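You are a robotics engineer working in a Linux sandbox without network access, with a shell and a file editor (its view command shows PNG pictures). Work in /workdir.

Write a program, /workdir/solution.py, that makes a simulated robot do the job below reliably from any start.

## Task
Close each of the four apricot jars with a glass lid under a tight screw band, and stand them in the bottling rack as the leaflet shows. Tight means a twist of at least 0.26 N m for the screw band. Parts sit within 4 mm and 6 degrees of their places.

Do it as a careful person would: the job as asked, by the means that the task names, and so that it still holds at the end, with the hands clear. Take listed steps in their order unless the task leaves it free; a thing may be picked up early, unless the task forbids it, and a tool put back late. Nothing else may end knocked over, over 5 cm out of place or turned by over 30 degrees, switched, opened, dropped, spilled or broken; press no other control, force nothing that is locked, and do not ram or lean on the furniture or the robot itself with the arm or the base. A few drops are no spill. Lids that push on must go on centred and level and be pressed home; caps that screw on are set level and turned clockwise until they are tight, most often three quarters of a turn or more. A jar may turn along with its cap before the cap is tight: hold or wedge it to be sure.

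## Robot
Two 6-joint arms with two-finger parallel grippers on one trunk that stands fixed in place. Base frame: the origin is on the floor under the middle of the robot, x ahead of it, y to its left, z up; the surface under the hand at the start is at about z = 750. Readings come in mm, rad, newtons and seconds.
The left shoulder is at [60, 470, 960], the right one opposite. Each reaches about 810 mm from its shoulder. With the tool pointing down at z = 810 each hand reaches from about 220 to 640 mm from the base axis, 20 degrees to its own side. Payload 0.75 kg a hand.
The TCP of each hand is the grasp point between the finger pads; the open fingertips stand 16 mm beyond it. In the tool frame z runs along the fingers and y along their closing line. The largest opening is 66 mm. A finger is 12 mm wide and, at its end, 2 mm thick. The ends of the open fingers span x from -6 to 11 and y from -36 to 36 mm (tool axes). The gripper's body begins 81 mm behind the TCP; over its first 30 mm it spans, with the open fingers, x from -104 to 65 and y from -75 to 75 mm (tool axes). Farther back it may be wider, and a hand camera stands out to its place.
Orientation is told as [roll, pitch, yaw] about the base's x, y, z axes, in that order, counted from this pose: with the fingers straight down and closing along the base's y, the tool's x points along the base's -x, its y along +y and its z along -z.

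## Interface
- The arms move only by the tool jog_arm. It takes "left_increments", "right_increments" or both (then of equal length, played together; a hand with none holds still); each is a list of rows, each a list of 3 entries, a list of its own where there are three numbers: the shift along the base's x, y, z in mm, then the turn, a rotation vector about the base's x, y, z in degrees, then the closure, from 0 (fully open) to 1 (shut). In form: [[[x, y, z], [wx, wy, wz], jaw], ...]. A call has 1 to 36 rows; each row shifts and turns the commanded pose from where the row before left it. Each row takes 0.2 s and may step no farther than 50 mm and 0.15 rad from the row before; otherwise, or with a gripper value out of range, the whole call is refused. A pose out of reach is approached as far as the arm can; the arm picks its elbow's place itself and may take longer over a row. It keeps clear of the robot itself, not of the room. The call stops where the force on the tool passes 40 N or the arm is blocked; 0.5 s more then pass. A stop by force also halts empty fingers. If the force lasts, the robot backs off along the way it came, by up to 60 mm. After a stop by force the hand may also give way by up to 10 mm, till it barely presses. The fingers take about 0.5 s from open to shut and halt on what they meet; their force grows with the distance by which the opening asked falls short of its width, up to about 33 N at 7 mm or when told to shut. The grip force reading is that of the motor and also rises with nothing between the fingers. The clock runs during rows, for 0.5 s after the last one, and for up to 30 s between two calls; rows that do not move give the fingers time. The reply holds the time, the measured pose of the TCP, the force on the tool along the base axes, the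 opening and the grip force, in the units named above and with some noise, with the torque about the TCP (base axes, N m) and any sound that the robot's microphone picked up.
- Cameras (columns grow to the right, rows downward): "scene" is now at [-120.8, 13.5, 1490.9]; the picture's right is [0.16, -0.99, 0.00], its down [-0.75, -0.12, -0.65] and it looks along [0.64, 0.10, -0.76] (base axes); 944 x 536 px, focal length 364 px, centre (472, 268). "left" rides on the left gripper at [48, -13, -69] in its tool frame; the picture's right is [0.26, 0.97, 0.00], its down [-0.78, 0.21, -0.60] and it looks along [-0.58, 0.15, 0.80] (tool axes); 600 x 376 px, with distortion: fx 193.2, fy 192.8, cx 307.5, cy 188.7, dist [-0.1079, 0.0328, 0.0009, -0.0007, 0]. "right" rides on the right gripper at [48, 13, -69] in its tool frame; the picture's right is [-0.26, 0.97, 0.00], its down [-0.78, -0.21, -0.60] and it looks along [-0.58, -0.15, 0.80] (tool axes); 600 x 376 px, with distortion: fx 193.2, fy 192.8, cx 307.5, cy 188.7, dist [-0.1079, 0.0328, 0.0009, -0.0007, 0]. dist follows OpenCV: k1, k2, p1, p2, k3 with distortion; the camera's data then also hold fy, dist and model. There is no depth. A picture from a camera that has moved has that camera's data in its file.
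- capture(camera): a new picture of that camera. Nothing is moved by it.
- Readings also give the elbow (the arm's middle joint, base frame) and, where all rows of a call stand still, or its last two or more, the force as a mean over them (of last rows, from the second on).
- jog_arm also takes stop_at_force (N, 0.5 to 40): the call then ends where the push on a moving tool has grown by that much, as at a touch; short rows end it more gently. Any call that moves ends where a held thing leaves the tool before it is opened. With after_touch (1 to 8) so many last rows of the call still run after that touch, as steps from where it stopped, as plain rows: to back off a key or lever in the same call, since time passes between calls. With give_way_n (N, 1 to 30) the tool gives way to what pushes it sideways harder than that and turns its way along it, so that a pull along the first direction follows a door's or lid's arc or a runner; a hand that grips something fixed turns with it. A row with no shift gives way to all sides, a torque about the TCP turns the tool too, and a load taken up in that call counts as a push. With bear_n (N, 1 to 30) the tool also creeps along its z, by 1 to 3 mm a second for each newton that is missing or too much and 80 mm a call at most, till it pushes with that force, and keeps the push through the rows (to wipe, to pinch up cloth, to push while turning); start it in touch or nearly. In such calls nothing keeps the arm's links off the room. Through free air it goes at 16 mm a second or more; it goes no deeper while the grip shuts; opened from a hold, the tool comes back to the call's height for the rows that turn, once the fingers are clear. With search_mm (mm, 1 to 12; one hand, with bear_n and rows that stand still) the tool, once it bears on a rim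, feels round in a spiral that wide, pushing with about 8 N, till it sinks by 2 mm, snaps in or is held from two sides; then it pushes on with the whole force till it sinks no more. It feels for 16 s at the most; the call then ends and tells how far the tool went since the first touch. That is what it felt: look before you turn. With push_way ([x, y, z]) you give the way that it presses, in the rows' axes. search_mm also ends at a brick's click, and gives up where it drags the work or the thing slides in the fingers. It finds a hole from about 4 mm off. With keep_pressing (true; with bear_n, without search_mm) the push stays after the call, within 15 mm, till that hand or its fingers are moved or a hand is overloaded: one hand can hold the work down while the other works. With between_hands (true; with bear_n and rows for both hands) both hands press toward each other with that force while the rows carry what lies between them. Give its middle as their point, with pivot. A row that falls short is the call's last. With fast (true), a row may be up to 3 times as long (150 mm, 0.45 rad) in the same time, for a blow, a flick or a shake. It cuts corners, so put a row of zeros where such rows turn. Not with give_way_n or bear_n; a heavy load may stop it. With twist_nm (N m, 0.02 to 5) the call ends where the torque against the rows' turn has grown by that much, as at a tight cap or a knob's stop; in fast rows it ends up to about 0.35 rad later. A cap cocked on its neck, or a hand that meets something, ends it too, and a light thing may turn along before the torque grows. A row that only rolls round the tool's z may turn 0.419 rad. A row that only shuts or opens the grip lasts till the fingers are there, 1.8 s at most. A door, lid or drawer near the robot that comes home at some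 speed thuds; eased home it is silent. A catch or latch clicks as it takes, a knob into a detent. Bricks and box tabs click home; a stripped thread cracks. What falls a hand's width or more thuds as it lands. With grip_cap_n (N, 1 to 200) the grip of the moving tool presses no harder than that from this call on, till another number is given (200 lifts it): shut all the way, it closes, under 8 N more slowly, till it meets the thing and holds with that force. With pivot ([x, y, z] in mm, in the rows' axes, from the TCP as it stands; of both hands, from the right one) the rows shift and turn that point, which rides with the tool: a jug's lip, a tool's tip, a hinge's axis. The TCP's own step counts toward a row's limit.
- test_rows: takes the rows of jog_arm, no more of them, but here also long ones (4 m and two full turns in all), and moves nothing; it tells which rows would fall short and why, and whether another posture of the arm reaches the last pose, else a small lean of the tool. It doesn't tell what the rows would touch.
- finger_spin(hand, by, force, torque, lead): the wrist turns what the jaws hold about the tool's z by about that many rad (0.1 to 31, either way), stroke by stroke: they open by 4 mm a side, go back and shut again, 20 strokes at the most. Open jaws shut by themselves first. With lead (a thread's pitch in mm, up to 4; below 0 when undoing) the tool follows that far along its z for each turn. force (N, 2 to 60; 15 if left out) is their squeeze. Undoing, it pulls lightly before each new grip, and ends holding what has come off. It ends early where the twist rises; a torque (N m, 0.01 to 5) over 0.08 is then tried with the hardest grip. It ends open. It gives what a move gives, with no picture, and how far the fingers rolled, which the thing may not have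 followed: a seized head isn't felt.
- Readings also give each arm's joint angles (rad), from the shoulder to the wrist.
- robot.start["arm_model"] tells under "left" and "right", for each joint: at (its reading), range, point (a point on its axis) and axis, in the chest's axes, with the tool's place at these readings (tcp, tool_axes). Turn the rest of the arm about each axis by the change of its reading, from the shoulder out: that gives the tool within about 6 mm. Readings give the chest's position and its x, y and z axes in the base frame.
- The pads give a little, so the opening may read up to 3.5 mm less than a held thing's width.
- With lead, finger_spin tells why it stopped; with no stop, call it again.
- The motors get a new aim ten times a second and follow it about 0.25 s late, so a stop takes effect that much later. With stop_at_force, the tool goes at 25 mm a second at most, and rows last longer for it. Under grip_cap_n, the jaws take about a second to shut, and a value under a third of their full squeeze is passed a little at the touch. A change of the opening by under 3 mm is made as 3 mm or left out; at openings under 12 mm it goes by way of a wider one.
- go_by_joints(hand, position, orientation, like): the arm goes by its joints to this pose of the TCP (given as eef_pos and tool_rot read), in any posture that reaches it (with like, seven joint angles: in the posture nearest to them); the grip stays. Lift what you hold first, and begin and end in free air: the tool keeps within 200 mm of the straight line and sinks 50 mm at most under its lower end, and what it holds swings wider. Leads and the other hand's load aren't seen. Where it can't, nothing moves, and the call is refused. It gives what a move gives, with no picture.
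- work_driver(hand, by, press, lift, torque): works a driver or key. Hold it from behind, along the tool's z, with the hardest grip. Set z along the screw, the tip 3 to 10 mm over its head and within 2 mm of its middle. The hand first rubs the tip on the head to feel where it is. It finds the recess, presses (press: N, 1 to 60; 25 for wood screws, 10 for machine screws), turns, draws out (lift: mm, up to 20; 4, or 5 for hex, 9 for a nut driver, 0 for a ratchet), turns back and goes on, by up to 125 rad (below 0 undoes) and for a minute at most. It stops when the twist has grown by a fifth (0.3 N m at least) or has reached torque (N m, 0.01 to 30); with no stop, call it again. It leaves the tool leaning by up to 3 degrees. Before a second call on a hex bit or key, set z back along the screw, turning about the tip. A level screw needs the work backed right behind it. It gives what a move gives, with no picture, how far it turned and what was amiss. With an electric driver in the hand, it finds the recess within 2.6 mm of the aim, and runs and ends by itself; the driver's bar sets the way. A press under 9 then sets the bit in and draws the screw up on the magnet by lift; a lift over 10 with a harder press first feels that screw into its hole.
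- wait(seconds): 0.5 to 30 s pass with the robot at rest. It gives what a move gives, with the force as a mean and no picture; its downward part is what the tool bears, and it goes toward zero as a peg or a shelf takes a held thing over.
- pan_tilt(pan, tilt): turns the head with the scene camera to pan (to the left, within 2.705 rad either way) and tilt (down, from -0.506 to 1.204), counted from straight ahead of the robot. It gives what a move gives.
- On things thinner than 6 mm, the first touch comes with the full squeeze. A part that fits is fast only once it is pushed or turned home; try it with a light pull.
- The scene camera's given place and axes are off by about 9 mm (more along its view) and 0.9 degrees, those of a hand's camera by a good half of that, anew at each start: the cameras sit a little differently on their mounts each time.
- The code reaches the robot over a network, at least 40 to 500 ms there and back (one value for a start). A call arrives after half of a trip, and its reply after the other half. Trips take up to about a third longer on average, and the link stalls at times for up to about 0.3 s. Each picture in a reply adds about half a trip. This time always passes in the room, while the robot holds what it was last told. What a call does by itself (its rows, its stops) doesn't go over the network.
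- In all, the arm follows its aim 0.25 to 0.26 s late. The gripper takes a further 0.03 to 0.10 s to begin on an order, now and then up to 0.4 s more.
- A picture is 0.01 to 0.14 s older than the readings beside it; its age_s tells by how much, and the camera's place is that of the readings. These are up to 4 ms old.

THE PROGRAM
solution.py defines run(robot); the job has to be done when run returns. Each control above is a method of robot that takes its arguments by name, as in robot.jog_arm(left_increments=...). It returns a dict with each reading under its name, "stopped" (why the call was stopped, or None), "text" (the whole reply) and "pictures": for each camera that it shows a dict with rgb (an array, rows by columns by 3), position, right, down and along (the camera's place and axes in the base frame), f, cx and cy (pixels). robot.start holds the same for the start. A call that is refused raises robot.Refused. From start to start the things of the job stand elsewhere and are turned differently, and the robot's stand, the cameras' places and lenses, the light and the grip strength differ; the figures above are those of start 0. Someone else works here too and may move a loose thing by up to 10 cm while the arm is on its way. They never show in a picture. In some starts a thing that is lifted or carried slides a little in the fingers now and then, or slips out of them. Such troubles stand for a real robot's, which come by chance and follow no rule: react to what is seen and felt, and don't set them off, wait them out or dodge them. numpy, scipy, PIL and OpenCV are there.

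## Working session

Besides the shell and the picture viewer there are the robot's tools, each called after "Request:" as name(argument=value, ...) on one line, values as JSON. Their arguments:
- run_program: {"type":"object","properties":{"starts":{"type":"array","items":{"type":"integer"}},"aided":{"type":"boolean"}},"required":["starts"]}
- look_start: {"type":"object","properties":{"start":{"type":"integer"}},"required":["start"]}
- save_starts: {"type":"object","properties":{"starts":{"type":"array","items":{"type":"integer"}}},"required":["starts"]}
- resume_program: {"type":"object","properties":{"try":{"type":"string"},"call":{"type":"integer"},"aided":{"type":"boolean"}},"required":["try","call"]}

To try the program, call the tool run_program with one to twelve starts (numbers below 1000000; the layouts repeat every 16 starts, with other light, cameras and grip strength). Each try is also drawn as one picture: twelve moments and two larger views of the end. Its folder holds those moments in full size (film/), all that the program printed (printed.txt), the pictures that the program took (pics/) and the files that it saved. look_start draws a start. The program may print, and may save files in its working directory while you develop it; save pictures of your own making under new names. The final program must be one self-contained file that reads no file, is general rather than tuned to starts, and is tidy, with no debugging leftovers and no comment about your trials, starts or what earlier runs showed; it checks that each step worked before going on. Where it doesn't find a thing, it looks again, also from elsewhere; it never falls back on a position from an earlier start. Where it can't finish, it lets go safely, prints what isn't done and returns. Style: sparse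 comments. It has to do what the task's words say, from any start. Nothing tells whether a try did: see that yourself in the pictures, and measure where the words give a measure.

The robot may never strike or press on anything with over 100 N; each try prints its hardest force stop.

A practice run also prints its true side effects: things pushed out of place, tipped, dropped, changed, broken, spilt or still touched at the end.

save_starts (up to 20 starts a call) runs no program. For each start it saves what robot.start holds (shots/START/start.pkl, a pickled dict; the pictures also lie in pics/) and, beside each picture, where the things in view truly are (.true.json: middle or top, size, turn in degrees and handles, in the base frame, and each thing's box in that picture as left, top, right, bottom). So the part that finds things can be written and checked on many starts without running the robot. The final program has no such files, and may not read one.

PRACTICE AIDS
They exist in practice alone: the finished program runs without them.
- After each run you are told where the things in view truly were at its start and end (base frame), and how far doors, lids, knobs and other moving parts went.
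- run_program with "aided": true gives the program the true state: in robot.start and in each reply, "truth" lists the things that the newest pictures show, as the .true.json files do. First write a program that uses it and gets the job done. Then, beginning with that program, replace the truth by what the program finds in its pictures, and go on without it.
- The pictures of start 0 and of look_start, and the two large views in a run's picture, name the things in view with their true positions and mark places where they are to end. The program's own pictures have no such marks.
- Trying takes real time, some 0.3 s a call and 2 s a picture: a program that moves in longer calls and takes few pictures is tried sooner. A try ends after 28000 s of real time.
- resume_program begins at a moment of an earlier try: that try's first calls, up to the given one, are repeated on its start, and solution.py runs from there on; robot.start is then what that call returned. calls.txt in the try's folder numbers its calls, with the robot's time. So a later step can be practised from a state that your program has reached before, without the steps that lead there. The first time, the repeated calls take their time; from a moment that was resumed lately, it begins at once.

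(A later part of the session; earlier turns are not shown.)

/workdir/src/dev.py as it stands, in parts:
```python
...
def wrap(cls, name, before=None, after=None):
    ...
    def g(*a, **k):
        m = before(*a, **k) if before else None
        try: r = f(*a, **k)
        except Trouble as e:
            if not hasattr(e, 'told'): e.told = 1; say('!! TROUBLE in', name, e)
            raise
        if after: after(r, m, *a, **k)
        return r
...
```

Request:
run_program(starts=[160,161,162,163,164,166,167,168,170,172,173,174], aided=true)

```text
start 160: the program ran to its end; ended at 292 s after 159 calls; force stops 0; side effects: none; picture: runs/055_start160/film.png
truly, at the start (base frame, mm): apricot preserve jar middle [492.0, 302.0, 804.0], turned -167.0 degrees; glass jar lid middle [521.0, 137.0, 772.0], turned 156.0 degrees; apricot preserve jar middle [652.0, -60.0, 804.0], turned 72.0 degrees; glass jar lid middle [398.0, -313.0, 772.0], turned -3.0 degrees; apricot preserve jar middle [420.0, 106.0, 804.0], turned -159.0 degrees; glass jar lid middle [441.0, 184.0, 772.0], turned -3.0 degrees; apricot preserve jar middle [434.0, -220.0, 804.0], turned 111.0 degrees; glass jar lid middle [501.0, -313.0, 772.0], turned 86.0 degrees; screw band middle [580.0, 270.0, 771.0], turned -90.0 degrees; screw band middle [682.0, -205.0, 768.0], turned 56.0 degrees; screw band middle [381.0, 272.0, 771.0], turned -125.0 degrees; screw band middle [664.0, -331.0, 771.0], turned -120.0 degrees; bottling rack middle [505.0, -60.0, 784.0], turned -90.0 degrees; bottling board middle [520.0, -60.0, 756.0], turned -90.0 degrees
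truly, at the end (base frame, mm): apricot preserve jar middle [492.0, 302.0, 804.0], turned -167.0 degrees; glass jar lid middle [521.0, 137.0, 772.0], turned 156.0 degrees; apricot preserve jar middle [262.0, -18.0, 779.0], turned 90.0 degrees; glass jar lid middle [398.0, -313.0, 772.0], turned -3.0 degrees; apricot preserve jar middle [420.0, 106.0, 804.0], turned -159.0 degrees; glass jar lid middle [441.0, 184.0, 772.0], turned -3.0 degrees; apricot preserve jar middle [434.0, -220.0, 804.0], turned 111.0 degrees; glass jar lid middle [501.0, -313.0, 772.0], turned 86.0 degrees; screw band middle [580.0, 270.0, 771.0], turned -90.0 degrees; screw band middle [682.0, -205.0, 768.0], turned 56.0 degrees; screw band middle [381.0, 272.0, 771.0], turned -125.0 degrees; screw band middle [664.0, -331.0, 771.0], turned -120.0 degrees; khaki shorts middle [541.0, -573.0, 783.0], its own corners (two of the hem, then the upper outer ends) [[551.0, -528.0, 751.0], [422.0, -537.0, 751.0], [423.0, -641.0, 756.0], [571.0, -667.0, 752.0]], the middle of its top edge [465.0, -594.0, 751.0], 18% lying open
Not done: 4 of the 4 jars are not closed and in the rack, because the open jar is out of reach.

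start 161: the program ran to its end; ended at 957 s after 590 calls; force stops 0; side effects: none; picture: runs/055_start161/film.png
truly, at the start (base frame, mm): apricot preserve jar middle [614.0, 146.0, 804.0], turned 20.0 degrees; glass jar lid middle [537.0, 397.0, 760.0], turned 37.0 degrees; apricot preserve jar middle [713.0, -76.0, 804.0], turned -171.0 degrees; glass jar lid middle [454.0, -340.0, 772.0], turned 9.0 degrees; apricot preserve jar middle [432.0, 151.0, 804.0], turned 62.0 degrees; glass jar lid middle [575.0, 233.0, 772.0], turned 167.0 degrees; apricot preserve jar middle [434.0, -197.0, 804.0], turned 84.0 degrees; glass jar lid middle [603.0, -190.0, 772.0], turned 120.0 degrees; screw band middle [630.0, 320.0, 771.0], turned -90.0 degrees; screw band middle [615.0, -379.0, 771.0], turned -144.0 degrees; screw band middle [525.0, 320.0, 771.0], turned -90.0 degrees; screw band middle [710.0, -334.0, 771.0], turned 21.0 degrees; bottling rack middle [555.0, -10.0, 784.0], turned -90.0 degrees; bottling board middle [570.0, -10.0, 756.0], turned -90.0 degrees; khaki shorts middle [591.0, -524.0, 783.0], its own corners (two of the hem, then the upper outer ends) [[601.0, -478.0, 751.0], [472.0, -487.0, 751.0], [473.0, -591.0, 756.0], [621.0, -617.0, 752.0]], the middle of its top edge [515.0, -544.0, 751.0], 18% lying open
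truly, at the end (base frame, mm): apricot preserve jar middle [614.0, 146.0, 804.0], turned 20.0 degrees; glass jar lid middle [617.0, 431.0, 760.0], turned 36.0 degrees; apricot preserve jar middle [318.0, -6.0, 792.0], turned 80.0 degrees; glass jar lid middle [601.0, -55.0, 854.0], turned 47.0 degrees; apricot preserve jar middle [600.0, 35.0, 808.0], turned 87.0 degrees; glass jar lid middle [601.0, 34.0, 854.0], turned 128.0 degrees; apricot preserve jar middle [601.0, -55.0, 808.0], turned 125.0 degrees; glass jar lid middle [318.0, -6.0, 838.0], turned 151.0 degrees; screw band middle [600.0, 35.0, 848.0], turned 81.0 degrees; screw band middle [601.0, -55.0, 848.0], turned 54.0 degrees; screw band middle [318.0, -6.0, 838.0], turned -111.0 degrees; screw band middle [710.0, -334.0, 771.0], turned 21.0 degrees; khaki shorts middle [591.0, -524.0, 784.0], its own corners (two of the hem, then the upper outer ends) [[601.0, -478.0, 751.0], [472.0, -487.0, 751.0], [473.0, -591.0, 756.0], [621.0, -617.0, 752.0]], the middle of its top edge [515.0, -544.0, 751.0], 18% lying open
FAILED Enough()

start 162: the program ran to its end; ended at 875 s after 590 calls; force stops 0; side effects: none; picture: runs/055_start162/film.png
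truly, at the start (base frame, mm): apricot preserve jar middle [618.0, 385.0, 804.0], turned -75.0 degrees; glass jar lid middle [384.0, 437.0, 772.0], turned -29.0 degrees; apricot preserve jar middle [556.0, -89.0, 804.0], turned -27.0 degrees; glass jar lid middle [601.0, -178.0, 772.0], turned 38.0 degrees; apricot preserve jar middle [378.0, 325.0, 804.0], turned -151.0 degrees; glass jar lid middle [533.0, 396.0, 772.0], turned -113.0 degrees; apricot preserve jar middle [661.0, 122.0, 804.0], turned 64.0 degrees; glass jar lid middle [387.0, -11.0, 772.0], turned -76.0 degrees; screw band middle [580.0, 470.0, 771.0], turned -90.0 degrees; screw band middle [402.0, -209.0, 771.0], turned -152.0 degrees; screw band middle [424.0, 524.0, 767.0], turned -108.0 degrees; screw band middle [509.0, -194.0, 771.0], turned 0.0 degrees; bottling rack middle [505.0, 140.0, 784.0], turned -90.0 degrees; bottling board middle [520.0, 140.0, 756.0], turned -90.0 degrees; khaki shorts middle [541.0, -373.0, 783.0], its own corners (two of the hem, then the upper outer ends) [[551.0, -328.0, 751.0], [422.0, -337.0, 751.0], [423.0, -441.0, 756.0], [571.0, -467.0, 752.0]], the middle of its top edge [465.0, -394.0, 751.0], 18% lying open
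truly, at the end (base frame, mm): apricot preserve jar middle [323.0, 55.0, 792.0], turned -125.0 degrees; apricot preserve jar middle [556.0, -89.0, 804.0], turned -27.0 degrees; glass jar lid middle [601.0, -178.0, 772.0], turned 38.0 degrees; apricot preserve jar middle [550.0, 185.0, 808.0], turned -168.0 degrees; apricot preserve jar middle [551.0, 95.0, 808.0], turned 6.0 degrees; glass jar lid middle [405.0, -34.0, 772.0], turned -59.0 degrees; screw band middle [580.0, 470.0, 771.0], turned -90.0 degrees; screw band middle [550.0, 185.0, 848.0], turned 61.0 degrees; screw band middle [424.0, 524.0, 767.0], turned -108.0 degrees; screw band middle [551.0, 95.0, 848.0], turned -156.0 degrees; bottling rack middle [505.0, 140.0, 784.0], turned -90.0 degrees; bottling board middle [520.0, 140.0, 756.0], turned -90.0 degrees; khaki shorts middle [541.0, -373.0, 783.0], its own corners (two of the hem, then the upper outer ends) [[551.0, -328.0, 751.0], [422.0, -337.0, 751.0], [423.0, -441.0, 756.0], [571.0, -467.0, 752.0]], the middle of its top edge [465.0, -394.0, 751.0], 18% lying open
FAILED Enough()

start 163: the program ran to its end; ended at 904 s after 586 calls; force stops 0; side effects: ww bottling jar2 is still touched; picture: runs/055_start163/film.png
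truly, at the start (base frame, mm): apricot preserve jar middle [636.0, 257.0, 804.0], turned 3.0 degrees; glass jar lid middle [573.0, 502.0, 760.0], turned -84.0 degrees; apricot preserve jar middle [667.0, -163.0, 804.0], turned -160.0 degrees; glass jar lid middle [463.0, -155.0, 772.0], turned -91.0 degrees; apricot preserve jar middle [475.0, 250.0, 804.0], turned -90.0 degrees; glass jar lid middle [508.0, 329.0, 772.0], turned -135.0 degrees; apricot preserve jar middle [475.0, -70.0, 804.0], turned -90.0 degrees; glass jar lid middle [595.0, -75.0, 772.0], turned -124.0 degrees; screw band middle [580.0, 420.0, 771.0], turned -90.0 degrees; screw band middle [382.0, -204.0, 771.0], turned 55.0 degrees; screw band middle [474.0, 457.0, 771.0], turned -44.0 degrees; screw band middle [501.0, -266.0, 771.0], turned -72.0 degrees; bottling rack middle [505.0, 90.0, 784.0], turned -90.0 degrees; bottling board middle [520.0, 90.0, 756.0], turned -90.0 degrees; khaki shorts middle [541.0, -424.0, 783.0], its own corners (two of the hem, then the upper outer ends) [[551.0, -378.0, 751.0], [422.0, -387.0, 751.0], [423.0, -491.0, 756.0], [571.0, -517.0, 752.0]], the middle of its top edge [465.0, -444.0, 751.0], 18% lying open
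truly, at the end (base frame, mm): apricot preserve jar middle [550.0, 135.0, 808.0], turned -10.0 degrees; glass jar lid middle [573.0, 502.0, 760.0], turned -84.0 degrees; apricot preserve jar middle [614.0, -193.0, 845.0], turned -161.0 degrees; glass jar lid middle [551.0, 45.0, 854.0], turned 2.0 degrees; apricot preserve jar middle [291.0, 135.0, 779.0], turned -142.0 degrees; glass jar lid middle [550.0, 135.0, 854.0], turned -151.0 degrees; apricot preserve jar middle [550.0, 45.0, 808.0], turned -3.0 degrees; glass jar lid middle [595.0, -75.0, 772.0], turned -124.0 degrees; screw band middle [580.0, 420.0, 771.0], turned -90.0 degrees; screw band middle [550.0, 45.0, 848.0], turned -167.0 degrees; screw band middle [550.0, 135.0, 848.0], turned 90.0 degrees; screw band middle [501.0, -266.0, 771.0], turned -72.0 degrees; khaki shorts middle [541.0, -424.0, 783.0], its own corners (two of the hem, then the upper outer ends) [[551.0, -378.0, 751.0], [422.0, -387.0, 751.0], [423.0, -491.0, 756.0], [571.0, -517.0, 752.0]], the middle of its top edge [465.0, -444.0, 751.0], 18% lying open; bottling board middle [520.0, 90.0, 756.0], turned -90.0 degrees; bottling rack middle [505.0, 90.0, 784.0], turned -90.0 degrees
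FAILED Enough()

start 164: the program ran to its end; ended at 1100 s after 588 calls; force stops 0; side effects: none; picture: runs/055_start164/film.png
truly, at the start (base frame, mm): apricot preserve jar middle [490.0, 508.0, 792.0], turned 167.0 degrees; glass jar lid middle [615.0, 505.0, 760.0], turned -30.0 degrees; apricot preserve jar middle [702.0, -156.0, 804.0], turned -93.0 degrees; glass jar lid middle [618.0, -113.0, 772.0], turned 17.0 degrees; apricot preserve jar middle [465.0, 261.0, 804.0], turned 89.0 degrees; glass jar lid middle [452.0, 369.0, 772.0], turned -164.0 degrees; apricot preserve jar middle [560.0, -334.0, 789.0], turned 1.0 degrees; glass jar lid middle [684.0, -251.0, 772.0], turned 105.0 degrees; screw band middle [630.0, 420.0, 771.0], turned -90.0 degrees; screw band middle [434.0, -148.0, 771.0], turned -144.0 degrees; screw band middle [607.0, 266.0, 771.0], turned -139.0 degrees; screw band middle [486.0, -266.0, 771.0], turned -146.0 degrees; khaki shorts middle [590.0, -425.0, 782.0], its own corners (two of the hem, then the upper outer ends) [[602.0, -378.0, 751.0], [471.0, -388.0, 751.0], [472.0, -492.0, 755.0], [621.0, -517.0, 752.0]], the middle of its top edge [515.0, -445.0, 751.0], 18% lying open; bottling rack middle [555.0, 90.0, 784.0], turned -90.0 degrees; bottling board middle [570.0, 90.0, 756.0], turned -90.0 degrees
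truly, at the end (base frame, mm): apricot preserve jar middle [601.0, 135.0, 808.0], turned 119.0 degrees; glass jar lid middle [601.0, 135.0, 854.0], turned -78.0 degrees; apricot preserve jar middle [318.0, 3.0, 792.0], turned -87.0 degrees; glass jar lid middle [618.0, -113.0, 772.0], turned 17.0 degrees; apricot preserve jar middle [601.0, 44.0, 808.0], turned -87.0 degrees; glass jar lid middle [600.0, 45.0, 854.0], turned -3.0 degrees; apricot preserve jar middle [560.0, -334.0, 789.0], turned 1.0 degrees; glass jar lid middle [318.0, 4.0, 838.0], turned 145.0 degrees; screw band middle [630.0, 420.0, 771.0], turned -90.0 degrees; screw band middle [601.0, 44.0, 848.0], turned -113.0 degrees; screw band middle [607.0, 266.0, 771.0], turned -139.0 degrees; screw band middle [601.0, 135.0, 848.0], turned -53.0 degrees; khaki shorts middle [590.0, -425.0, 782.0], its own corners (two of the hem, then the upper outer ends) [[602.0, -378.0, 751.0], [471.0, -388.0, 751.0], [472.0, -492.0, 755.0], [621.0, -517.0, 752.0]], the middle of its top edge [515.0, -445.0, 751.0], 18% lying open
FAILED Enough()

start 166: the program ran to its end; ended at 910 s after 553 calls; force stops 0; side effects: none; picture: runs/055_start166/film.png
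truly, at the start (base frame, mm): apricot preserve jar middle [613.0, 252.0, 792.0], turned 156.0 degrees; glass jar lid middle [580.0, 85.0, 772.0], turned -90.0 degrees; apricot preserve jar middle [657.0, -470.0, 804.0], turned -7.0 degrees; glass jar lid middle [492.0, -398.0, 772.0], turned 167.0 degrees; apricot preserve jar middle [392.0, 80.0, 804.0], turned 64.0 degrees; glass jar lid middle [506.0, -19.0, 772.0], turned 164.0 degrees; apricot preserve jar middle [640.0, -332.0, 804.0], turned 170.0 degrees; glass jar lid middle [385.0, -383.0, 772.0], turned -179.0 degrees; screw band middle [580.0, 170.0, 771.0], turned -90.0 degrees; screw band middle [679.0, -201.0, 768.0], turned -98.0 degrees; screw band middle [488.0, 81.0, 771.0], turned -34.0 degrees; screw band middle [554.0, -510.0, 771.0], turned -9.0 degrees; bottling rack middle [505.0, -160.0, 784.0], turned -90.0 degrees; bottling board middle [520.0, -160.0, 756.0], turned -90.0 degrees
truly, at the end (base frame, mm): apricot preserve jar middle [503.0, -138.0, 819.0], turned 177.0 degrees; glass jar lid middle [580.0, 85.0, 772.0], turned -90.0 degrees; apricot preserve jar middle [657.0, -470.0, 804.0], turned -7.0 degrees; glass jar lid middle [551.0, -204.0, 854.0], turned 141.0 degrees; apricot preserve jar middle [551.0, -204.0, 808.0], turned -21.0 degrees; glass jar lid middle [506.0, -19.0, 772.0], turned 164.0 degrees; apricot preserve jar middle [640.0, -332.0, 804.0], turned 170.0 degrees; glass jar lid middle [498.0, -184.0, 817.0], turned 173.0 degrees; screw band middle [499.0, -178.0, 818.0], turned -8.0 degrees; screw band middle [679.0, -201.0, 768.0], turned -98.0 degrees; screw band middle [551.0, -204.0, 848.0], turned -17.0 degrees; screw band middle [554.0, -510.0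, 771.0], turned -9.0 degrees; khaki shorts middle [541.0, -674.0, 783.0], its own corners (two of the hem, then the upper outer ends) [[551.0, -628.0, 751.0], [422.0, -637.0, 751.0], [423.0, -741.0, 756.0], [571.0, -767.0, 752.0]], the middle of its top edge [465.0, -694.0, 751.0], 18% lying open
Not done: 3 of the 4 jars are not closed and in the rack, because a part is out of reach.

start 167: the program ran to its end; ended at 896 s after 583 calls; force stops 0; side effects: none; picture: runs/055_start167/film.png
truly, at the start (base frame, mm): apricot preserve jar middle [502.0, 268.0, 804.0], turned -2.0 degrees; glass jar lid middle [552.0, 129.0, 772.0], turned -130.0 degrees; apricot preserve jar middle [666.0, -350.0, 804.0], turned 180.0 degrees; glass jar lid middle [483.0, -440.0, 768.0], turned 170.0 degrees; apricot preserve jar middle [520.0, 360.0, 792.0], turned 47.0 degrees; glass jar lid middle [422.0, 353.0, 760.0], turned 169.0 degrees; apricot preserve jar middle [669.0, -142.0, 804.0], turned 29.0 degrees; glass jar lid middle [522.0, -333.0, 772.0], turned 36.0 degrees; screw band middle [580.0, 270.0, 771.0], turned -90.0 degrees; screw band middle [614.0, -267.0, 771.0], turned -134.0 degrees; screw band middle [408.0, 156.0, 771.0], turned 58.0 degrees; screw band middle [376.0, -239.0, 771.0], turned 44.0 degrees; bottling rack middle [505.0, -60.0, 784.0], turned -90.0 degrees; bottling board middle [520.0, -60.0, 756.0], turned -90.0 degrees; khaki shorts middle [541.0, -574.0, 784.0], its own corners (two of the hem, then the upper outer ends) [[551.0, -528.0, 751.0], [422.0, -537.0, 751.0], [423.0, -641.0, 756.0], [571.0, -667.0, 752.0]], the middle of its top edge [465.0, -594.0, 751.0], 18% lying open
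truly, at the end (base frame, mm): apricot preserve jar middle [550.0, -104.0, 808.0], turned 1.0 degrees; glass jar lid middle [552.0, 129.0, 772.0], turned -130.0 degrees; apricot preserve jar middle [666.0, -350.0, 804.0], turned 180.0 degrees; glass jar lid middle [483.0, -440.0, 768.0], turned 170.0 degrees; apricot preserve jar middle [562.0, -23.0, 816.0], turned 33.0 degrees; glass jar lid middle [550.0, -105.0, 854.0], turned 173.0 degrees; apricot preserve jar middle [475.0, -243.0, 791.0], turned -31.0 degrees; glass jar lid middle [597.0, -46.0, 836.0], turned 89.0 degrees; screw band middle [550.0, -104.0, 848.0], turned 20.0 degrees; screw band middle [614.0, -267.0, 771.0], turned -134.0 degrees; screw band middle [592.0, -42.0, 833.0], turned -127.0 degrees; screw band middle [376.0, -239.0, 771.0], turned 44.0 degrees; bottling rack middle [505.0, -60.0, 784.0], turned -90.0 degrees; bottling board middle [520.0, -60.0, 756.0], turned -90.0 degrees; khaki shorts middle [541.0, -574.0, 784.0], its own corners (two of the hem, then the upper outer ends) [[551.0, -528.0, 751.0], [422.0, -537.0, 751.0], [423.0, -641.0, 756.0], [571.0, -667.0, 752.0]], the middle of its top edge [465.0, -594.0, 751.0], 18% lying open; apricot batch leaflet middle [820.0, 212.0, 883.0], turned -86.0 degrees
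FAILED Enough()

start 168: the program ran to its end; ended at 796 s after 507 calls; force stops 0; side effects: none; picture: runs/055_start168/film.png
truly, at the start (base frame, mm): apricot preserve jar middle [515.0, 410.0, 792.0], turned -80.0 degrees; glass jar lid middle [605.0, 132.0, 772.0], turned -161.0 degrees; apricot preserve jar middle [497.0, -227.0, 804.0], turned 98.0 degrees; glass jar lid middle [379.0, -296.0, 772.0], turned -169.0 degrees; apricot preserve jar middle [517.0, 150.0, 804.0], turned -62.0 degrees; glass jar lid middle [392.0, 203.0, 772.0], turned 152.0 degrees; apricot preserve jar middle [537.0, -342.0, 804.0], turned 146.0 degrees; glass jar lid middle [654.0, -172.0, 772.0], turned -162.0 degrees; screw band middle [580.0, 320.0, 771.0], turned -90.0 degrees; screw band middle [676.0, -292.0, 769.0], turned -132.0 degrees; screw band middle [464.0, 295.0, 771.0], turned 1.0 degrees; screw band middle [391.0, -187.0, 771.0], turned 18.0 degrees; bottling rack middle [505.0, -10.0, 784.0], turned -90.0 degrees; bottling board middle [520.0, -10.0, 756.0], turned -90.0 degrees
truly, at the end (base frame, mm): apricot preserve jar middle [515.0, 410.0, 792.0], turned -80.0 degrees; glass jar lid middle [605.0, 132.0, 772.0], turned -161.0 degrees; apricot preserve jar middle [537.0, 19.0, 819.0], turned 142.0 degrees; glass jar lid middle [379.0, -296.0, 772.0], turned -169.0 degrees; apricot preserve jar middle [517.0, 150.0, 804.0], turned -62.0 degrees; apricot preserve jar middle [537.0, -342.0, 804.0], turned 146.0 degrees; glass jar lid middle [654.0, -172.0, 772.0], turned -162.0 degrees; screw band middle [580.0, 320.0, 771.0], turned -90.0 degrees; screw band middle [676.0, -292.0, 769.0], turned -132.0 degrees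; screw band middle [464.0, 295.0, 771.0], turned 1.0 degrees; screw band middle [562.0, 48.0, 806.0], turned 96.0 degrees; khaki shorts middle [541.0, -523.0, 783.0], its own corners (two of the hem, then the upper outer ends) [[551.0, -478.0, 751.0], [422.0, -487.0, 751.0], [423.0, -591.0, 756.0], [571.0, -617.0, 752.0]], the middle of its top edge [465.0, -544.0, 751.0], 18% lying open
Not done: 4 of the 4 jars are not closed and in the rack, because the closed jar is not where it was.

start 170: the program ran to its end; ended at 884 s after 587 calls; force stops 0; side effects: ww bottling lid1 is still touched; picture: runs/055_start170/film.png
truly, at the start (base frame, mm): apricot preserve jar middle [498.0, 372.0, 804.0], turned 86.0 degrees; glass jar lid middle [552.0, 500.0, 760.0], turned 130.0 degrees; apricot preserve jar middle [513.0, -76.0, 804.0], turned -109.0 degrees; glass jar lid middle [514.0, -210.0, 772.0], turned 148.0 degrees; apricot preserve jar middle [657.0, 76.0, 804.0], turned -11.0 degrees; glass jar lid middle [414.0, 468.0, 768.0], turned 36.0 degrees; apricot preserve jar middle [392.0, -139.0, 804.0], turned -33.0 degrees; glass jar lid middle [376.0, 157.0, 772.0], turned 97.0 degrees; screw band middle [580.0, 420.0, 771.0], turned -90.0 degrees; screw band middle [638.0, -276.0, 771.0], turned 60.0 degrees; screw band middle [383.0, 298.0, 771.0], turned 147.0 degrees; screw band middle [655.0, -53.0, 771.0], turned 95.0 degrees; bottling rack middle [505.0, 90.0, 784.0], turned -90.0 degrees; bottling board middle [520.0, 90.0, 756.0], turned -90.0 degrees; khaki shorts middle [541.0, -424.0, 783.0], its own corners (two of the hem, then the upper outer ends) [[551.0, -378.0, 751.0], [422.0, -387.0, 751.0], [423.0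, -491.0, 756.0], [571.0, -517.0, 752.0]], the middle of its top edge [465.0, -444.0, 751.0], 18% lying open
truly, at the end (base frame, mm): apricot preserve jar middle [551.0, 136.0, 808.0], turned 170.0 degrees; glass jar lid middle [618.0, 536.0, 795.0], turned 129.0 degrees; apricot preserve jar middle [513.0, -76.0, 804.0], turned -109.0 degrees; glass jar lid middle [551.0, 136.0, 854.0], turned -43.0 degrees; apricot preserve jar middle [551.0, 45.0, 808.0], turned 120.0 degrees; glass jar lid middle [414.0, 468.0, 768.0], turned 36.0 degrees; apricot preserve jar middle [317.0, -1.0, 792.0], turned -11.0 degrees; glass jar lid middle [551.0, 45.0, 854.0], turned -169.0 degrees; screw band middle [551.0, 136.0, 848.0], turned 168.0 degrees; screw band middle [638.0, -276.0, 771.0], turned 60.0 degrees; screw band middle [551.0, 45.0, 848.0], turned 3.0 degrees; screw band middle [655.0, -53.0, 771.0], turned 95.0 degrees; apricot batch leaflet middle [828.0, 345.0, 883.0], turned -91.0 degrees; khaki shorts middle [541.0, -424.0, 783.0], its own corners (two of the hem, then the upper outer ends) [[551.0, -378.0, 751.0], [422.0, -387.0, 751.0], [423.0, -491.0, 756.0], [571.0, -517.0, 752.0]], the middle of its top edge [465.0, -444.0, 751.0], 18% lying open
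FAILED Enough()

start 172: the program ran to its end; ended at 858 s after 536 calls; force stops 0; side effects: none; picture: runs/055_start172/film.png
truly, at the start (base frame, mm): apricot preserve jar middle [514.0, 346.0, 792.0], turned -93.0 degrees; glass jar lid middle [386.0, 174.0, 772.0], turned 24.0 degrees; apricot preserve jar middle [654.0, -69.0, 804.0], turned -21.0 degrees; glass jar lid middle [658.0, -264.0, 772.0], turned 162.0 degrees; apricot preserve jar middle [583.0, 157.0, 804.0], turned -119.0 degrees; glass jar lid middle [469.0, 232.0, 772.0], turned 176.0 degrees; apricot preserve jar middle [526.0, -374.0, 804.0], turned -175.0 degrees; glass jar lid middle [644.0, -192.0, 772.0], turned -4.0 degrees; screw band middle [580.0, 270.0, 771.0], turned -90.0 degrees; screw band middle [643.0, -374.0, 771.0], turned 175.0 degrees; screw band middle [390.0, 314.0, 767.0], turned -25.0 degrees; screw band middle [393.0, -348.0, 771.0], turned -145.0 degrees; bottling rack middle [505.0, -60.0, 784.0], turned -90.0 degrees; bottling board middle [520.0, -60.0, 756.0], turned -90.0 degrees; khaki shorts middle [541.0, -574.0, 783.0], its own corners (two of the hem, then the upper outer ends) [[551.0, -528.0, 751.0], [422.0, -537.0, 751.0], [423.0, -641.0, 756.0], [571.0, -667.0, 752.0]], the middle of its top edge [465.0, -594.0, 751.0], 18% lying open
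truly, at the end (base frame, mm): apricot preserve jar middle [533.0, -29.0, 820.0], turned 98.0 degrees; glass jar lid middle [386.0, 174.0, 772.0], turned 24.0 degrees; apricot preserve jar middle [494.0, -215.0, 791.0], turned -25.0 degrees; glass jar lid middle [658.0, -264.0, 772.0], turned 162.0 degrees; apricot preserve jar middle [583.0, 157.0, 804.0], turned -119.0 degrees; glass jar lid middle [564.0, -2.0, 798.0], turned 139.0 degrees; apricot preserve jar middle [526.0, -374.0, 804.0], turned -175.0 degrees; glass jar lid middle [644.0, -192.0, 772.0], turned -4.0 degrees; screw band middle [580.0, 270.0, 771.0], turned -90.0 degrees; screw band middle [643.0, -374.0, 771.0], turned 175.0 degrees; screw band middle [390.0, 314.0, 767.0], turned -25.0 degrees; screw band middle [560.0, -6.0, 801.0], turned 128.0 degrees; khaki shorts middle [541.0, -574.0, 783.0], its own corners (two of the hem, then the upper outer ends) [[551.0, -528.0, 751.0], [422.0, -537.0, 751.0], [423.0, -641.0, 756.0], [571.0, -667.0, 752.0]], the middle of its top edge [465.0, -594.0, 751.0], 18% lying open
Not done: 4 of the 4 jars are not closed and in the rack, because the closed jar is not where it was.

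start 173: the program ran to its end; ended at 623 s after 367 calls; force stops 0; side effects: none; picture: runs/055_start173/film.png
truly, at the start (base frame, mm): apricot preserve jar middle [397.0, 486.0, 778.0], turned 178.0 degrees; glass jar lid middle [555.0, 289.0, 772.0], turned -53.0 degrees; apricot preserve jar middle [377.0, -268.0, 804.0], turned 20.0 degrees; glass jar lid middle [494.0, -285.0, 772.0], turned 165.0 degrees; apricot preserve jar middle [429.0, 191.0, 804.0], turned -119.0 degrees; glass jar lid middle [618.0, 462.0, 760.0], turned 114.0 degrees; apricot preserve jar middle [457.0, -105.0, 804.0], turned 85.0 degrees; glass jar lid middle [657.0, -103.0, 772.0], turned 94.0 degrees; screw band middle [580.0, 370.0, 771.0], turned -90.0 degrees; screw band middle [561.0, -111.0, 771.0], turned 140.0 degrees; screw band middle [420.0, 306.0, 771.0], turned -167.0 degrees; screw band middle [660.0, -184.0, 771.0], turned 81.0 degrees; bottling rack middle [505.0, 40.0, 784.0], turned -90.0 degrees; bottling board middle [520.0, 40.0, 756.0], turned -90.0 degrees
truly, at the end (base frame, mm): apricot preserve jar middle [397.0, 486.0, 778.0], turned 178.0 degrees; glass jar lid middle [204.0, -66.0, 778.0], turned -119.0 degrees; apricot preserve jar middle [377.0, -268.0, 804.0], turned 20.0 degrees; glass jar lid middle [494.0, -285.0, 772.0], turned 165.0 degrees; apricot preserve jar middle [429.0, 191.0, 804.0], turned -119.0 degrees; glass jar lid middle [618.0, 462.0, 760.0], turned 114.0 degrees; apricot preserve jar middle [244.0, -88.0, 778.0], turned 61.0 degrees; glass jar lid middle [657.0, -103.0, 772.0], turned 94.0 degrees; screw band middle [210.0, -68.0, 778.0], turned 61.0 degrees; screw band middle [561.0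, -111.0, 771.0], turned 140.0 degrees; screw band middle [420.0, 306.0, 771.0], turned -167.0 degrees; screw band middle [660.0, -184.0, 771.0], turned 81.0 degrees; khaki shorts middle [541.0, -474.0, 783.0], its own corners (two of the hem, then the upper outer ends) [[551.0, -428.0, 751.0], [422.0, -437.0, 751.0], [423.0, -541.0, 756.0], [571.0, -567.0, 752.0]], the middle of its top edge [465.0, -494.0, 751.0], 18% lying open
Not done: 4 of the 4 jars are not closed and in the rack, because the closed jar is not where it was.

start 174: the program ran to its end; ended at 1015 s after 583 calls; force stops 0; side effects: none; picture: runs/055_start174/film.png
truly, at the start (base frame, mm): apricot preserve jar middle [434.0, 252.0, 804.0], turned -58.0 degrees; glass jar lid middle [457.0, 165.0, 772.0], turned -91.0 degrees; apricot preserve jar middle [696.0, -118.0, 804.0], turned 152.0 degrees; glass jar lid middle [482.0, -347.0, 772.0], turned 89.0 degrees; apricot preserve jar middle [548.0, 154.0, 804.0], turned -158.0 degrees; glass jar lid middle [554.0, 367.0, 769.0], turned -55.0 degrees; apricot preserve jar middle [525.0, -170.0, 804.0], turned -90.0 degrees; glass jar lid middle [598.0, -248.0, 772.0], turned -22.0 degrees; screw band middle [630.0, 320.0, 771.0], turned -90.0 degrees; screw band middle [592.0, -376.0, 771.0], turned 24.0 degrees; screw band middle [449.0, 342.0, 771.0], turned -111.0 degrees; screw band middle [448.0, -225.0, 771.0], turned 7.0 degrees; khaki shorts middle [591.0, -524.0, 783.0], its own corners (two of the hem, then the upper outer ends) [[601.0, -478.0, 751.0], [472.0, -487.0, 751.0], [473.0, -591.0, 756.0], [621.0, -617.0, 752.0]], the middle of its top edge [515.0, -544.0, 751.0], 18% lying open; bottling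 rack middle [555.0, -10.0, 784.0], turned -90.0 degrees; bottling board middle [570.0, -10.0, 756.0], turned -90.0 degrees
truly, at the end (base frame, mm): apricot preserve jar middle [602.0, -56.0, 808.0], turned 83.0 degrees; glass jar lid middle [565.0, -19.0, 870.0], turned -95.0 degrees; apricot preserve jar middle [696.0, -118.0, 804.0], turned 152.0 degrees; glass jar lid middle [603.0, -56.0, 854.0], turned -77.0 degrees; apricot preserve jar middle [548.0, 154.0, 804.0], turned -158.0 degrees; glass jar lid middle [554.0, 367.0, 769.0], turned -55.0 degrees; apricot preserve jar middle [552.0, -7.0, 828.0], turned -27.0 degrees; glass jar lid middle [598.0, -248.0, 772.0], turned -22.0 degrees; screw band middle [630.0, 320.0, 771.0], turned -90.0 degrees; screw band middle [602.0, -56.0, 848.0], turned -168.0 degrees; screw band middle [563.0, -18.0, 864.0], turned -123.0 degrees; bottling rack middle [555.0, -10.0, 784.0], turned -90.0 degrees; bottling board middle [570.0, -10.0, 756.0], turned -90.0 degrees; apricot batch leaflet middle [854.0, 253.0, 883.0], turned -89.0 degrees
FAILED Enough()
```

```bash
cd /workdir; for d in runs/055*/; do echo "== $(basename $d)"; grep -a "!!\|reply\|Error\|NO LINE\|reviewed" $d/log.txt | grep -av "torque grew" | sed 's/  */ /g; s/TROUBLE in //' | cut -c1-125 | awk '{k=$0; sub(/^ *[0-9]+ #[0-9]+ /,"",k); if(k!=p && k!=pp) print; pp=p; p=k}' | head -16; done
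```

```text
== 055_start160
 166 #98 reply jog_arm None ['heard: thud']
 168 #99 !! DROP open jar [352.3 -12.7 911. ] height 119 w 0.0 rack [509.8 -56.8 762. ]
 168 #99 !! travel the arm was stopped
 177 #105 !! LANDED [([492, 302, 804], 0), ([262, -18, 779], 90), ([420, 106, 804], 0), ([434, -220, 804], 0)]
 177 #105 !! shift
 185 #108 !! approach the open jar is out of reach
== 055_start161
 151 #101 !! DROP open jar [386.6 -26.4 868.5] height 76 w 0.0 rack [557.6 -5.9 762. ]
 151 #101 !! travel the arm was stopped
 159 #107 !! LANDED [([614, 146, 804], 0), ([428, 22, 791], 89), ([432, 151, 804], 0), ([434, -197, 804], 0)]
 471 #292 !! DROP open jar [322.8 78.4 845.2] height 53 w 0.0 rack [558.3 -4.7 762. ]
 471 #292 !! travel the arm was stopped
 480 #298 !! LANDED [([614, 146, 804], 0), ([428, 22, 791], 89), ([329, 75, 792], 0), ([601, -55, 808], 0)]
 541 #336 reply go_by_joints stopped (left hand): the held thing left the tool; the commanded pose is now the measured []
 541 #336 !! travel the arm was stopped
 554 #345 !! inspect the jar with a loose band is not where it was
 554 #346 !! inspect the jar with a lid is not where it was
 554 #347 reviewed open jar [299.4 -40.8 792. ] T0 s1.39 jar err [-0.2 0.3 -0. ] T0 y34
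== 055_start162
 108 #82 !! approach the open jar is out of reach
 146 #104 !! DROP open jar [468.6 143.1 886.4] height 82 w 0.0 rack [503.8 144.9 762. ]
 146 #104 !! travel the arm was stopped
 154 #110 !! LANDED [([618, 385, 804], 0), ([556, -89, 804], 0), ([378, 325, 804], 0), ([465, 146, 835], 0)]
 415 #277 !! DROP closed jar [419.7 66.4 879.8] height 76 w 0.0 rack [503.8 144.9 762. ]
 415 #277 !! travel the arm was stopped
 422 #283 !! LANDED [([618, 385, 804], 0), ([556, -89, 804], 0), ([378, 325, 804], 0), ([325, 141, 778], 90)]
 428 #286 reviewed closed jar [324.1 143.4 779. ] T90 s1.35 jar err [ 0.6 -0.6 1. ] T90 y-98
 486 #324 reviewed closed jar [322.4 59.4 792. ] T0 s1.26 jar err [-0.6 0.5 0. ] T0 y-17
 870 #585 !! pick the fingers missed the glass lid
== 055_start163
 130 #98 !! DROP open jar [338.4 82.3 861.7] height 70 w 0.0 rack [509.8 92.6 762. ]
 130 #98 !! travel the arm was stopped
 138 #104 !! LANDED [([636, 257, 804], 0), ([667, -163, 804], 0), ([291, 135, 779], 90), ([475, -70, 804], 0)]
 421 #278 !! DROP closed jar [527.9 30.2 892.1] height 88 w 0.0 rack [509.8 92.6 762. ]
 421 #278 !! travel the arm was stopped
 429 #284 !! LANDED [([636, 257, 804], 0), ([667, -163, 804], 0), ([291, 135, 779], 90), ([504, 100, 813], 60)]
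 435 #287 reviewed closed jar [509.5 101.2 813.9] T60 s1.11 jar err [ 1. -0.9 0.9] T60 y0
 477 #311 !! approach the closed jar keeps moving
 487 #318 reviewed closed jar [509.3 101.4 813.6] T60 s1.11 jar err [ 0.9 -0.7 0.6] T60 y0
== 055_start164
 166 #95 !! DROP open jar [426.5 215.4 840.7] height 37 w 0.0 rack [557.4 84. 762. ]
 166 #95 !! travel the arm was stopped
 176 #101 !! LANDED [([490, 508, 792], 0), ([702, -156, 804], 0), ([369, 154, 779], 90), ([560, -334, 789], 73)]
 513 #274 !! DROP closed jar [384.4 -9.7 864.7] height 73 w 0.0 rack [557.4 84. 762. ]
 513 #274 !! travel the arm was stopped
 523 #280 !! LANDED [([538, 582, 792], 0), ([702, -156, 804], 0), ([339, 53, 778], 90), ([560, -334, 789], 73)]
 530 #283 reviewed closed jar [341.4 47.5 782. ] T92 s1.31 jar err [ 0.4 -1.7 4. ] T90 y37
== 055_start166
 327 #233 !! DROP closed jar [422. -63.1 893. ] height 89 w 0.0 rack [ 504.5 -162.1 762. ]
 327 #233 !! travel the arm was stopped
 335 #239 !! LANDED [([537, 303, 792], 0), ([657, -470, 804], 0), ([422, 2, 790], 90), ([640, -332, 804], 0)]
 340 #242 reviewed closed jar [421. -2.1 791. ] T90 s1.23 jar err [-0.8 -2.3 1. ] T90 y-3
 370 #262 !! travel the arm was stopped
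 385 #274 NO LINE left [322.7 197. 803.8] [353. 169.7 880.3] [ 44.3 58.2 62.2 3.5 116.3 -2.3]
 385 #274 NO LINE left [322.7 197. 803.8] [345.3 176.6 860.9] [ 44.3 58.2 62.2 3.5 116.3 -2.3]
 394 #280 reviewed closed jar [370. 245.8 779. ] T90 s0.83 jar err [-1.4 1.2 1. ] T90 y132
 706 #496 !! DROP closed jar [511.4 -86.3 887.9] height 84 w 0.0 rack [ 503.8 -162. 762. ]
 706 #496 !! travel the arm was stopped
 713 #502 !! LANDED [([503, -138, 819], 91), ([657, -470, 804], 0), ([551, -204, 808], 0), ([640, -332, 804], 0)]
 718 #505 reviewed closed jar [ 502.9 -142.7 817.5] T88 s1.28 jar err [ 1.1 -2.4 -1.5] T91 y177
 722 #508 !! shift
 722 #508 !! shift a part is out of reach
 751 #513 reviewed closed jar [ 503. -142.6 817.8] T88 s1.27 jar err [ 1.2 -2.3 -1.2] T91 y177
 755 #516 !! shift
== 055_start167
 135 #97 !! DROP open jar [ 506.2 -185.1 881. ] height 77 w 0.0 rack [502.7 -63.9 762. ]
 135 #97 !! travel the arm was stopped
 142 #103 !! LANDED [([502, 268, 804], 0), ([666, -350, 804], 0), ([520, 360, 792], 0), ([475, -243, 791], 90)]
 403 #267 !! DROP closed jar [365.9 -11.5 863.7] height 72 w 0.0 rack [502.7 -63.9 762. ]
 403 #267 !! travel the arm was stopped
 411 #273 !! LANDED [([325, -39, 778], 90), ([666, -350, 804], 0), ([520, 360, 792], 0), ([475, -243, 791], 90)]
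 417 #276 reviewed closed jar [321.9 -41.1 779. ] T90 s1.05 jar err [-0.8 0.3 1. ] T90 y-49
 474 #310 reviewed closed jar [320.9 17.3 792. ] T0 s1.22 jar err [-1.2 -0.2 -0. ] T0 y26
 761 #496 !! DROP closed jar [511.4 -23.1 888. ] height 84 w 0.0 rack [501.5 -63.2 762. ]
 761 #496 !! travel the arm was stopped
 768 #502 !! LANDED [([550, -104, 808], 0), ([666, -350, 804], 0), ([510, -13, 835], 0), ([475, -243, 791], 90)]
 774 #505 !! inspect the closed jar is not where it was
 774 #505 !! search closed jar
 779 #508 reviewed closed jar [543.4 -40. 808. ] T0 s1.23 jar err [ 35.6 -22.9 -27. ] T0 y-7
 793 #516 !! inspect the closed jar is not where it was
 803 #523 !! search closed jar
== 055_start168
 374 #231 !! DROP closed jar [501. -25.7 886.5] height 83 w 0.0 rack [512.9 -12.9 762. ]
 374 #231 !! travel the arm was stopped
 382 #237 !! LANDED [([515, 410, 792], 0), ([537, 19, 819], 109), ([517, 150, 804], 0), ([537, -342, 804], 0)]
 389 #240 !! inspect the closed jar is not where it was
 389 #240 !! search closed jar
 439 #274 reviewed closed jar [500.6 -26. 804. ] T0 s0.00 jar err [-43.6 -42.1 -15. ] T109 y142
 445 #278 !! inspect the closed jar is not where it was
 458 #285 !! search closed jar
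 508 #319 reviewed closed jar [500.6 -26. 804. ] T0 s0.00 jar err [-43.6 -42.1 -15. ] T109 y142
 513 #323 !! inspect the closed jar is not where it was
 526 #330 !! search closed jar
 575 #364 reviewed closed jar [500.6 -26. 804. ] T0 s0.00 jar err [-43.6 -42.1 -15. ] T109 y142
 581 #368 !! inspect the closed jar is not where it was
 594 #375 !! search closed jar
 644 #409 reviewed closed jar [500.6 -26. 804. ] T0 s0.00 jar err [-43.6 -42.1 -15. ] T109 y142
 650 #413 !! inspect the closed jar is not where it was
== 055_start170
 376 #246 !! DROP closed jar [387.8 -24.6 879. ] height 75 w 0.0 rack [509.4 91.9 762. ]
 376 #246 !! travel the arm was stopped
 384 #252 !! LANDED [([498, 372, 804], 0), ([513, -76, 804], 0), ([316, -32, 778], 90), ([392, -139, 804], 0)]
 390 #255 reviewed closed jar [321.7 -31. 779. ] T90 s1.40 jar err [0.5 0.2 1. ] T90 y-89
 728 #475 !! DROP closed jar [386.9 10.6 886.2] height 82 w 0.0 rack [510.3 91.4 762. ]
 728 #475 !! travel the arm was stopped
 736 #481 !! LANDED [([321, 7, 778], 90), ([513, -76, 804], 0), ([551, 45, 808], 0), ([392, -139, 804], 0)]
 742 #484 reviewed closed jar [325.6 8.5 779. ] T90 s1.39 jar err [-0.3 0.7 1. ] T90 y90
== 055_start172
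 148 #97 !! DROP open jar [ 521.3 -162.3 887.2] height 83 w 0.0 rack [508.2 -55.2 762. ]
 148 #97 !! travel the arm was stopped
 156 #103 !! LANDED [([514, 346, 792], 0), ([494, -215, 791], 90), ([583, 157, 804], 0), ([526, -374, 804], 0)]
 427 #260 !! DROP closed jar [502.9 -61. 888.2] height 84 w 0.0 rack [508.2 -55.2 762. ]
 427 #260 !! travel the arm was stopped
 435 #266 !! LANDED [([533, -29, 820], 118), ([494, -215, 791], 90), ([583, 157, 804], 0), ([526, -374, 804], 0)]
 442 #269 !! inspect the closed jar is not where it was
 442 #269 !! search closed jar
 493 #303 reviewed closed jar [503.9 -59.7 804. ] T0 s0.00 jar err [-31.9 -35.5 -16. ] T118 y98
 499 #307 !! inspect the closed jar is not where it was
 512 #314 !! search closed jar
 563 #348 reviewed closed jar [503.9 -59.7 804. ] T0 s0.00 jar err [-31.9 -35.5 -16. ] T118 y98
 569 #352 !! inspect the closed jar is not where it was
 582 #359 !! search closed jar
 633 #393 reviewed closed jar [503.9 -59.7 804. ] T0 s0.00 jar err [-31.9 -35.5 -16. ] T118 y98
 639 #397 !! inspect the closed jar is not where it was
== 055_start173
 135 #96 !! DROP open jar [ 413.2 -103. 848.9] height 45 w 0.0 rack [508.6 43.6 762. ]
 135 #96 !! travel the arm was stopped
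 143 #102 !! LANDED [([397, 486, 778], 90), ([377, -268, 804], 0), ([429, 191, 804], 0), ([407, -105, 804], 0)]
 410 #269 !! DROP closed jar [409.9 19.8 870.6] height 67 w 0.0 rack [508.6 43.6 762. ]
 410 #269 !! travel the arm was stopped
 418 #275 !! LANDED [([397, 486, 778], 90), ([377, -268, 804], 0), ([429, 191, 804], 0), ([244, -88, 778], 90)]
 424 #278 reviewed closed jar [248.6 -85.7 779. ] T90 s1.26 jar err [0. 2.1 1. ] T90 y61
 429 #281 !! shift
 444 #284 !! inspect the closed jar is not where it was
 459 #293 reviewed closed jar [248.7 -85.8 779. ] T90 s1.25 jar err [0.1 1.9 1. ] T90 y61
 463 #296 !! shift
 478 #299 !! inspect the closed jar is not where it was
 495 #311 reviewed closed jar [248.5 -85.6 779. ] T90 s1.26 jar err [-0.1 2.1 1. ] T90 y61
 499 #314 !! shift
 514 #317 !! inspect the closed jar is not where it was
 529 #326 reviewed closed jar [248.6 -85.9 779. ] T90 s1.29 jar err [-0. 1.8 1. ] T90 y61
== 055_start174
 193 #127 reply jog_arm stopped in row 5 (left hand): the held thing left the tool; the commanded pose is now the []
 193 #127 !! lift the arm was stopped
 206 #137 !! COVER False None
 206 #138 !! inspect the jar with a lid is not where it was
 206 #139 reviewed open jar [319.8 -0.6 792. ] T0 s1.43 jar err [-0.7 -0.1 0. ] T0 y-93
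 442 #274 !! DROP closed jar [410.7 12.2 854. ] height 62 w 0.0 rack [553. -16.7 762. ]
 442 #274 !! travel the arm was stopped
 451 #280 !! LANDED [([357, 58, 778], 90), ([696, -118, 804], 0), ([548, 154, 804], 0), ([525, -170, 804], 0)]
 457 #283 reviewed closed jar [355.4 54.6 779. ] T90 s1.29 jar err [0.2 0.6 1. ] T90 y-94
 522 #321 reviewed closed jar [320.1 -19.9 792. ] T0 s1.28 jar err [-0.1 -0.4 0. ] T0 y88
 825 #501 !! DROP closed jar [529.4 5.7 882.7] height 79 w 0.0 rack [553. -16. 762.]
 825 #501 !! travel the arm was stopped
 833 #507 !! LANDED [([602, -56, 808], 1), ([696, -118, 804], 0), ([548, 154, 804], 0), ([552, -7, 828], 22)]
 840 #510 reviewed closed jar [538.4 3.1 818.2] T90 s0.73 jar err [-11. 16.8 -9.8] T22 y-27
 846 #513 !! shift
 846 #513 !! shift a part is out of reach
```

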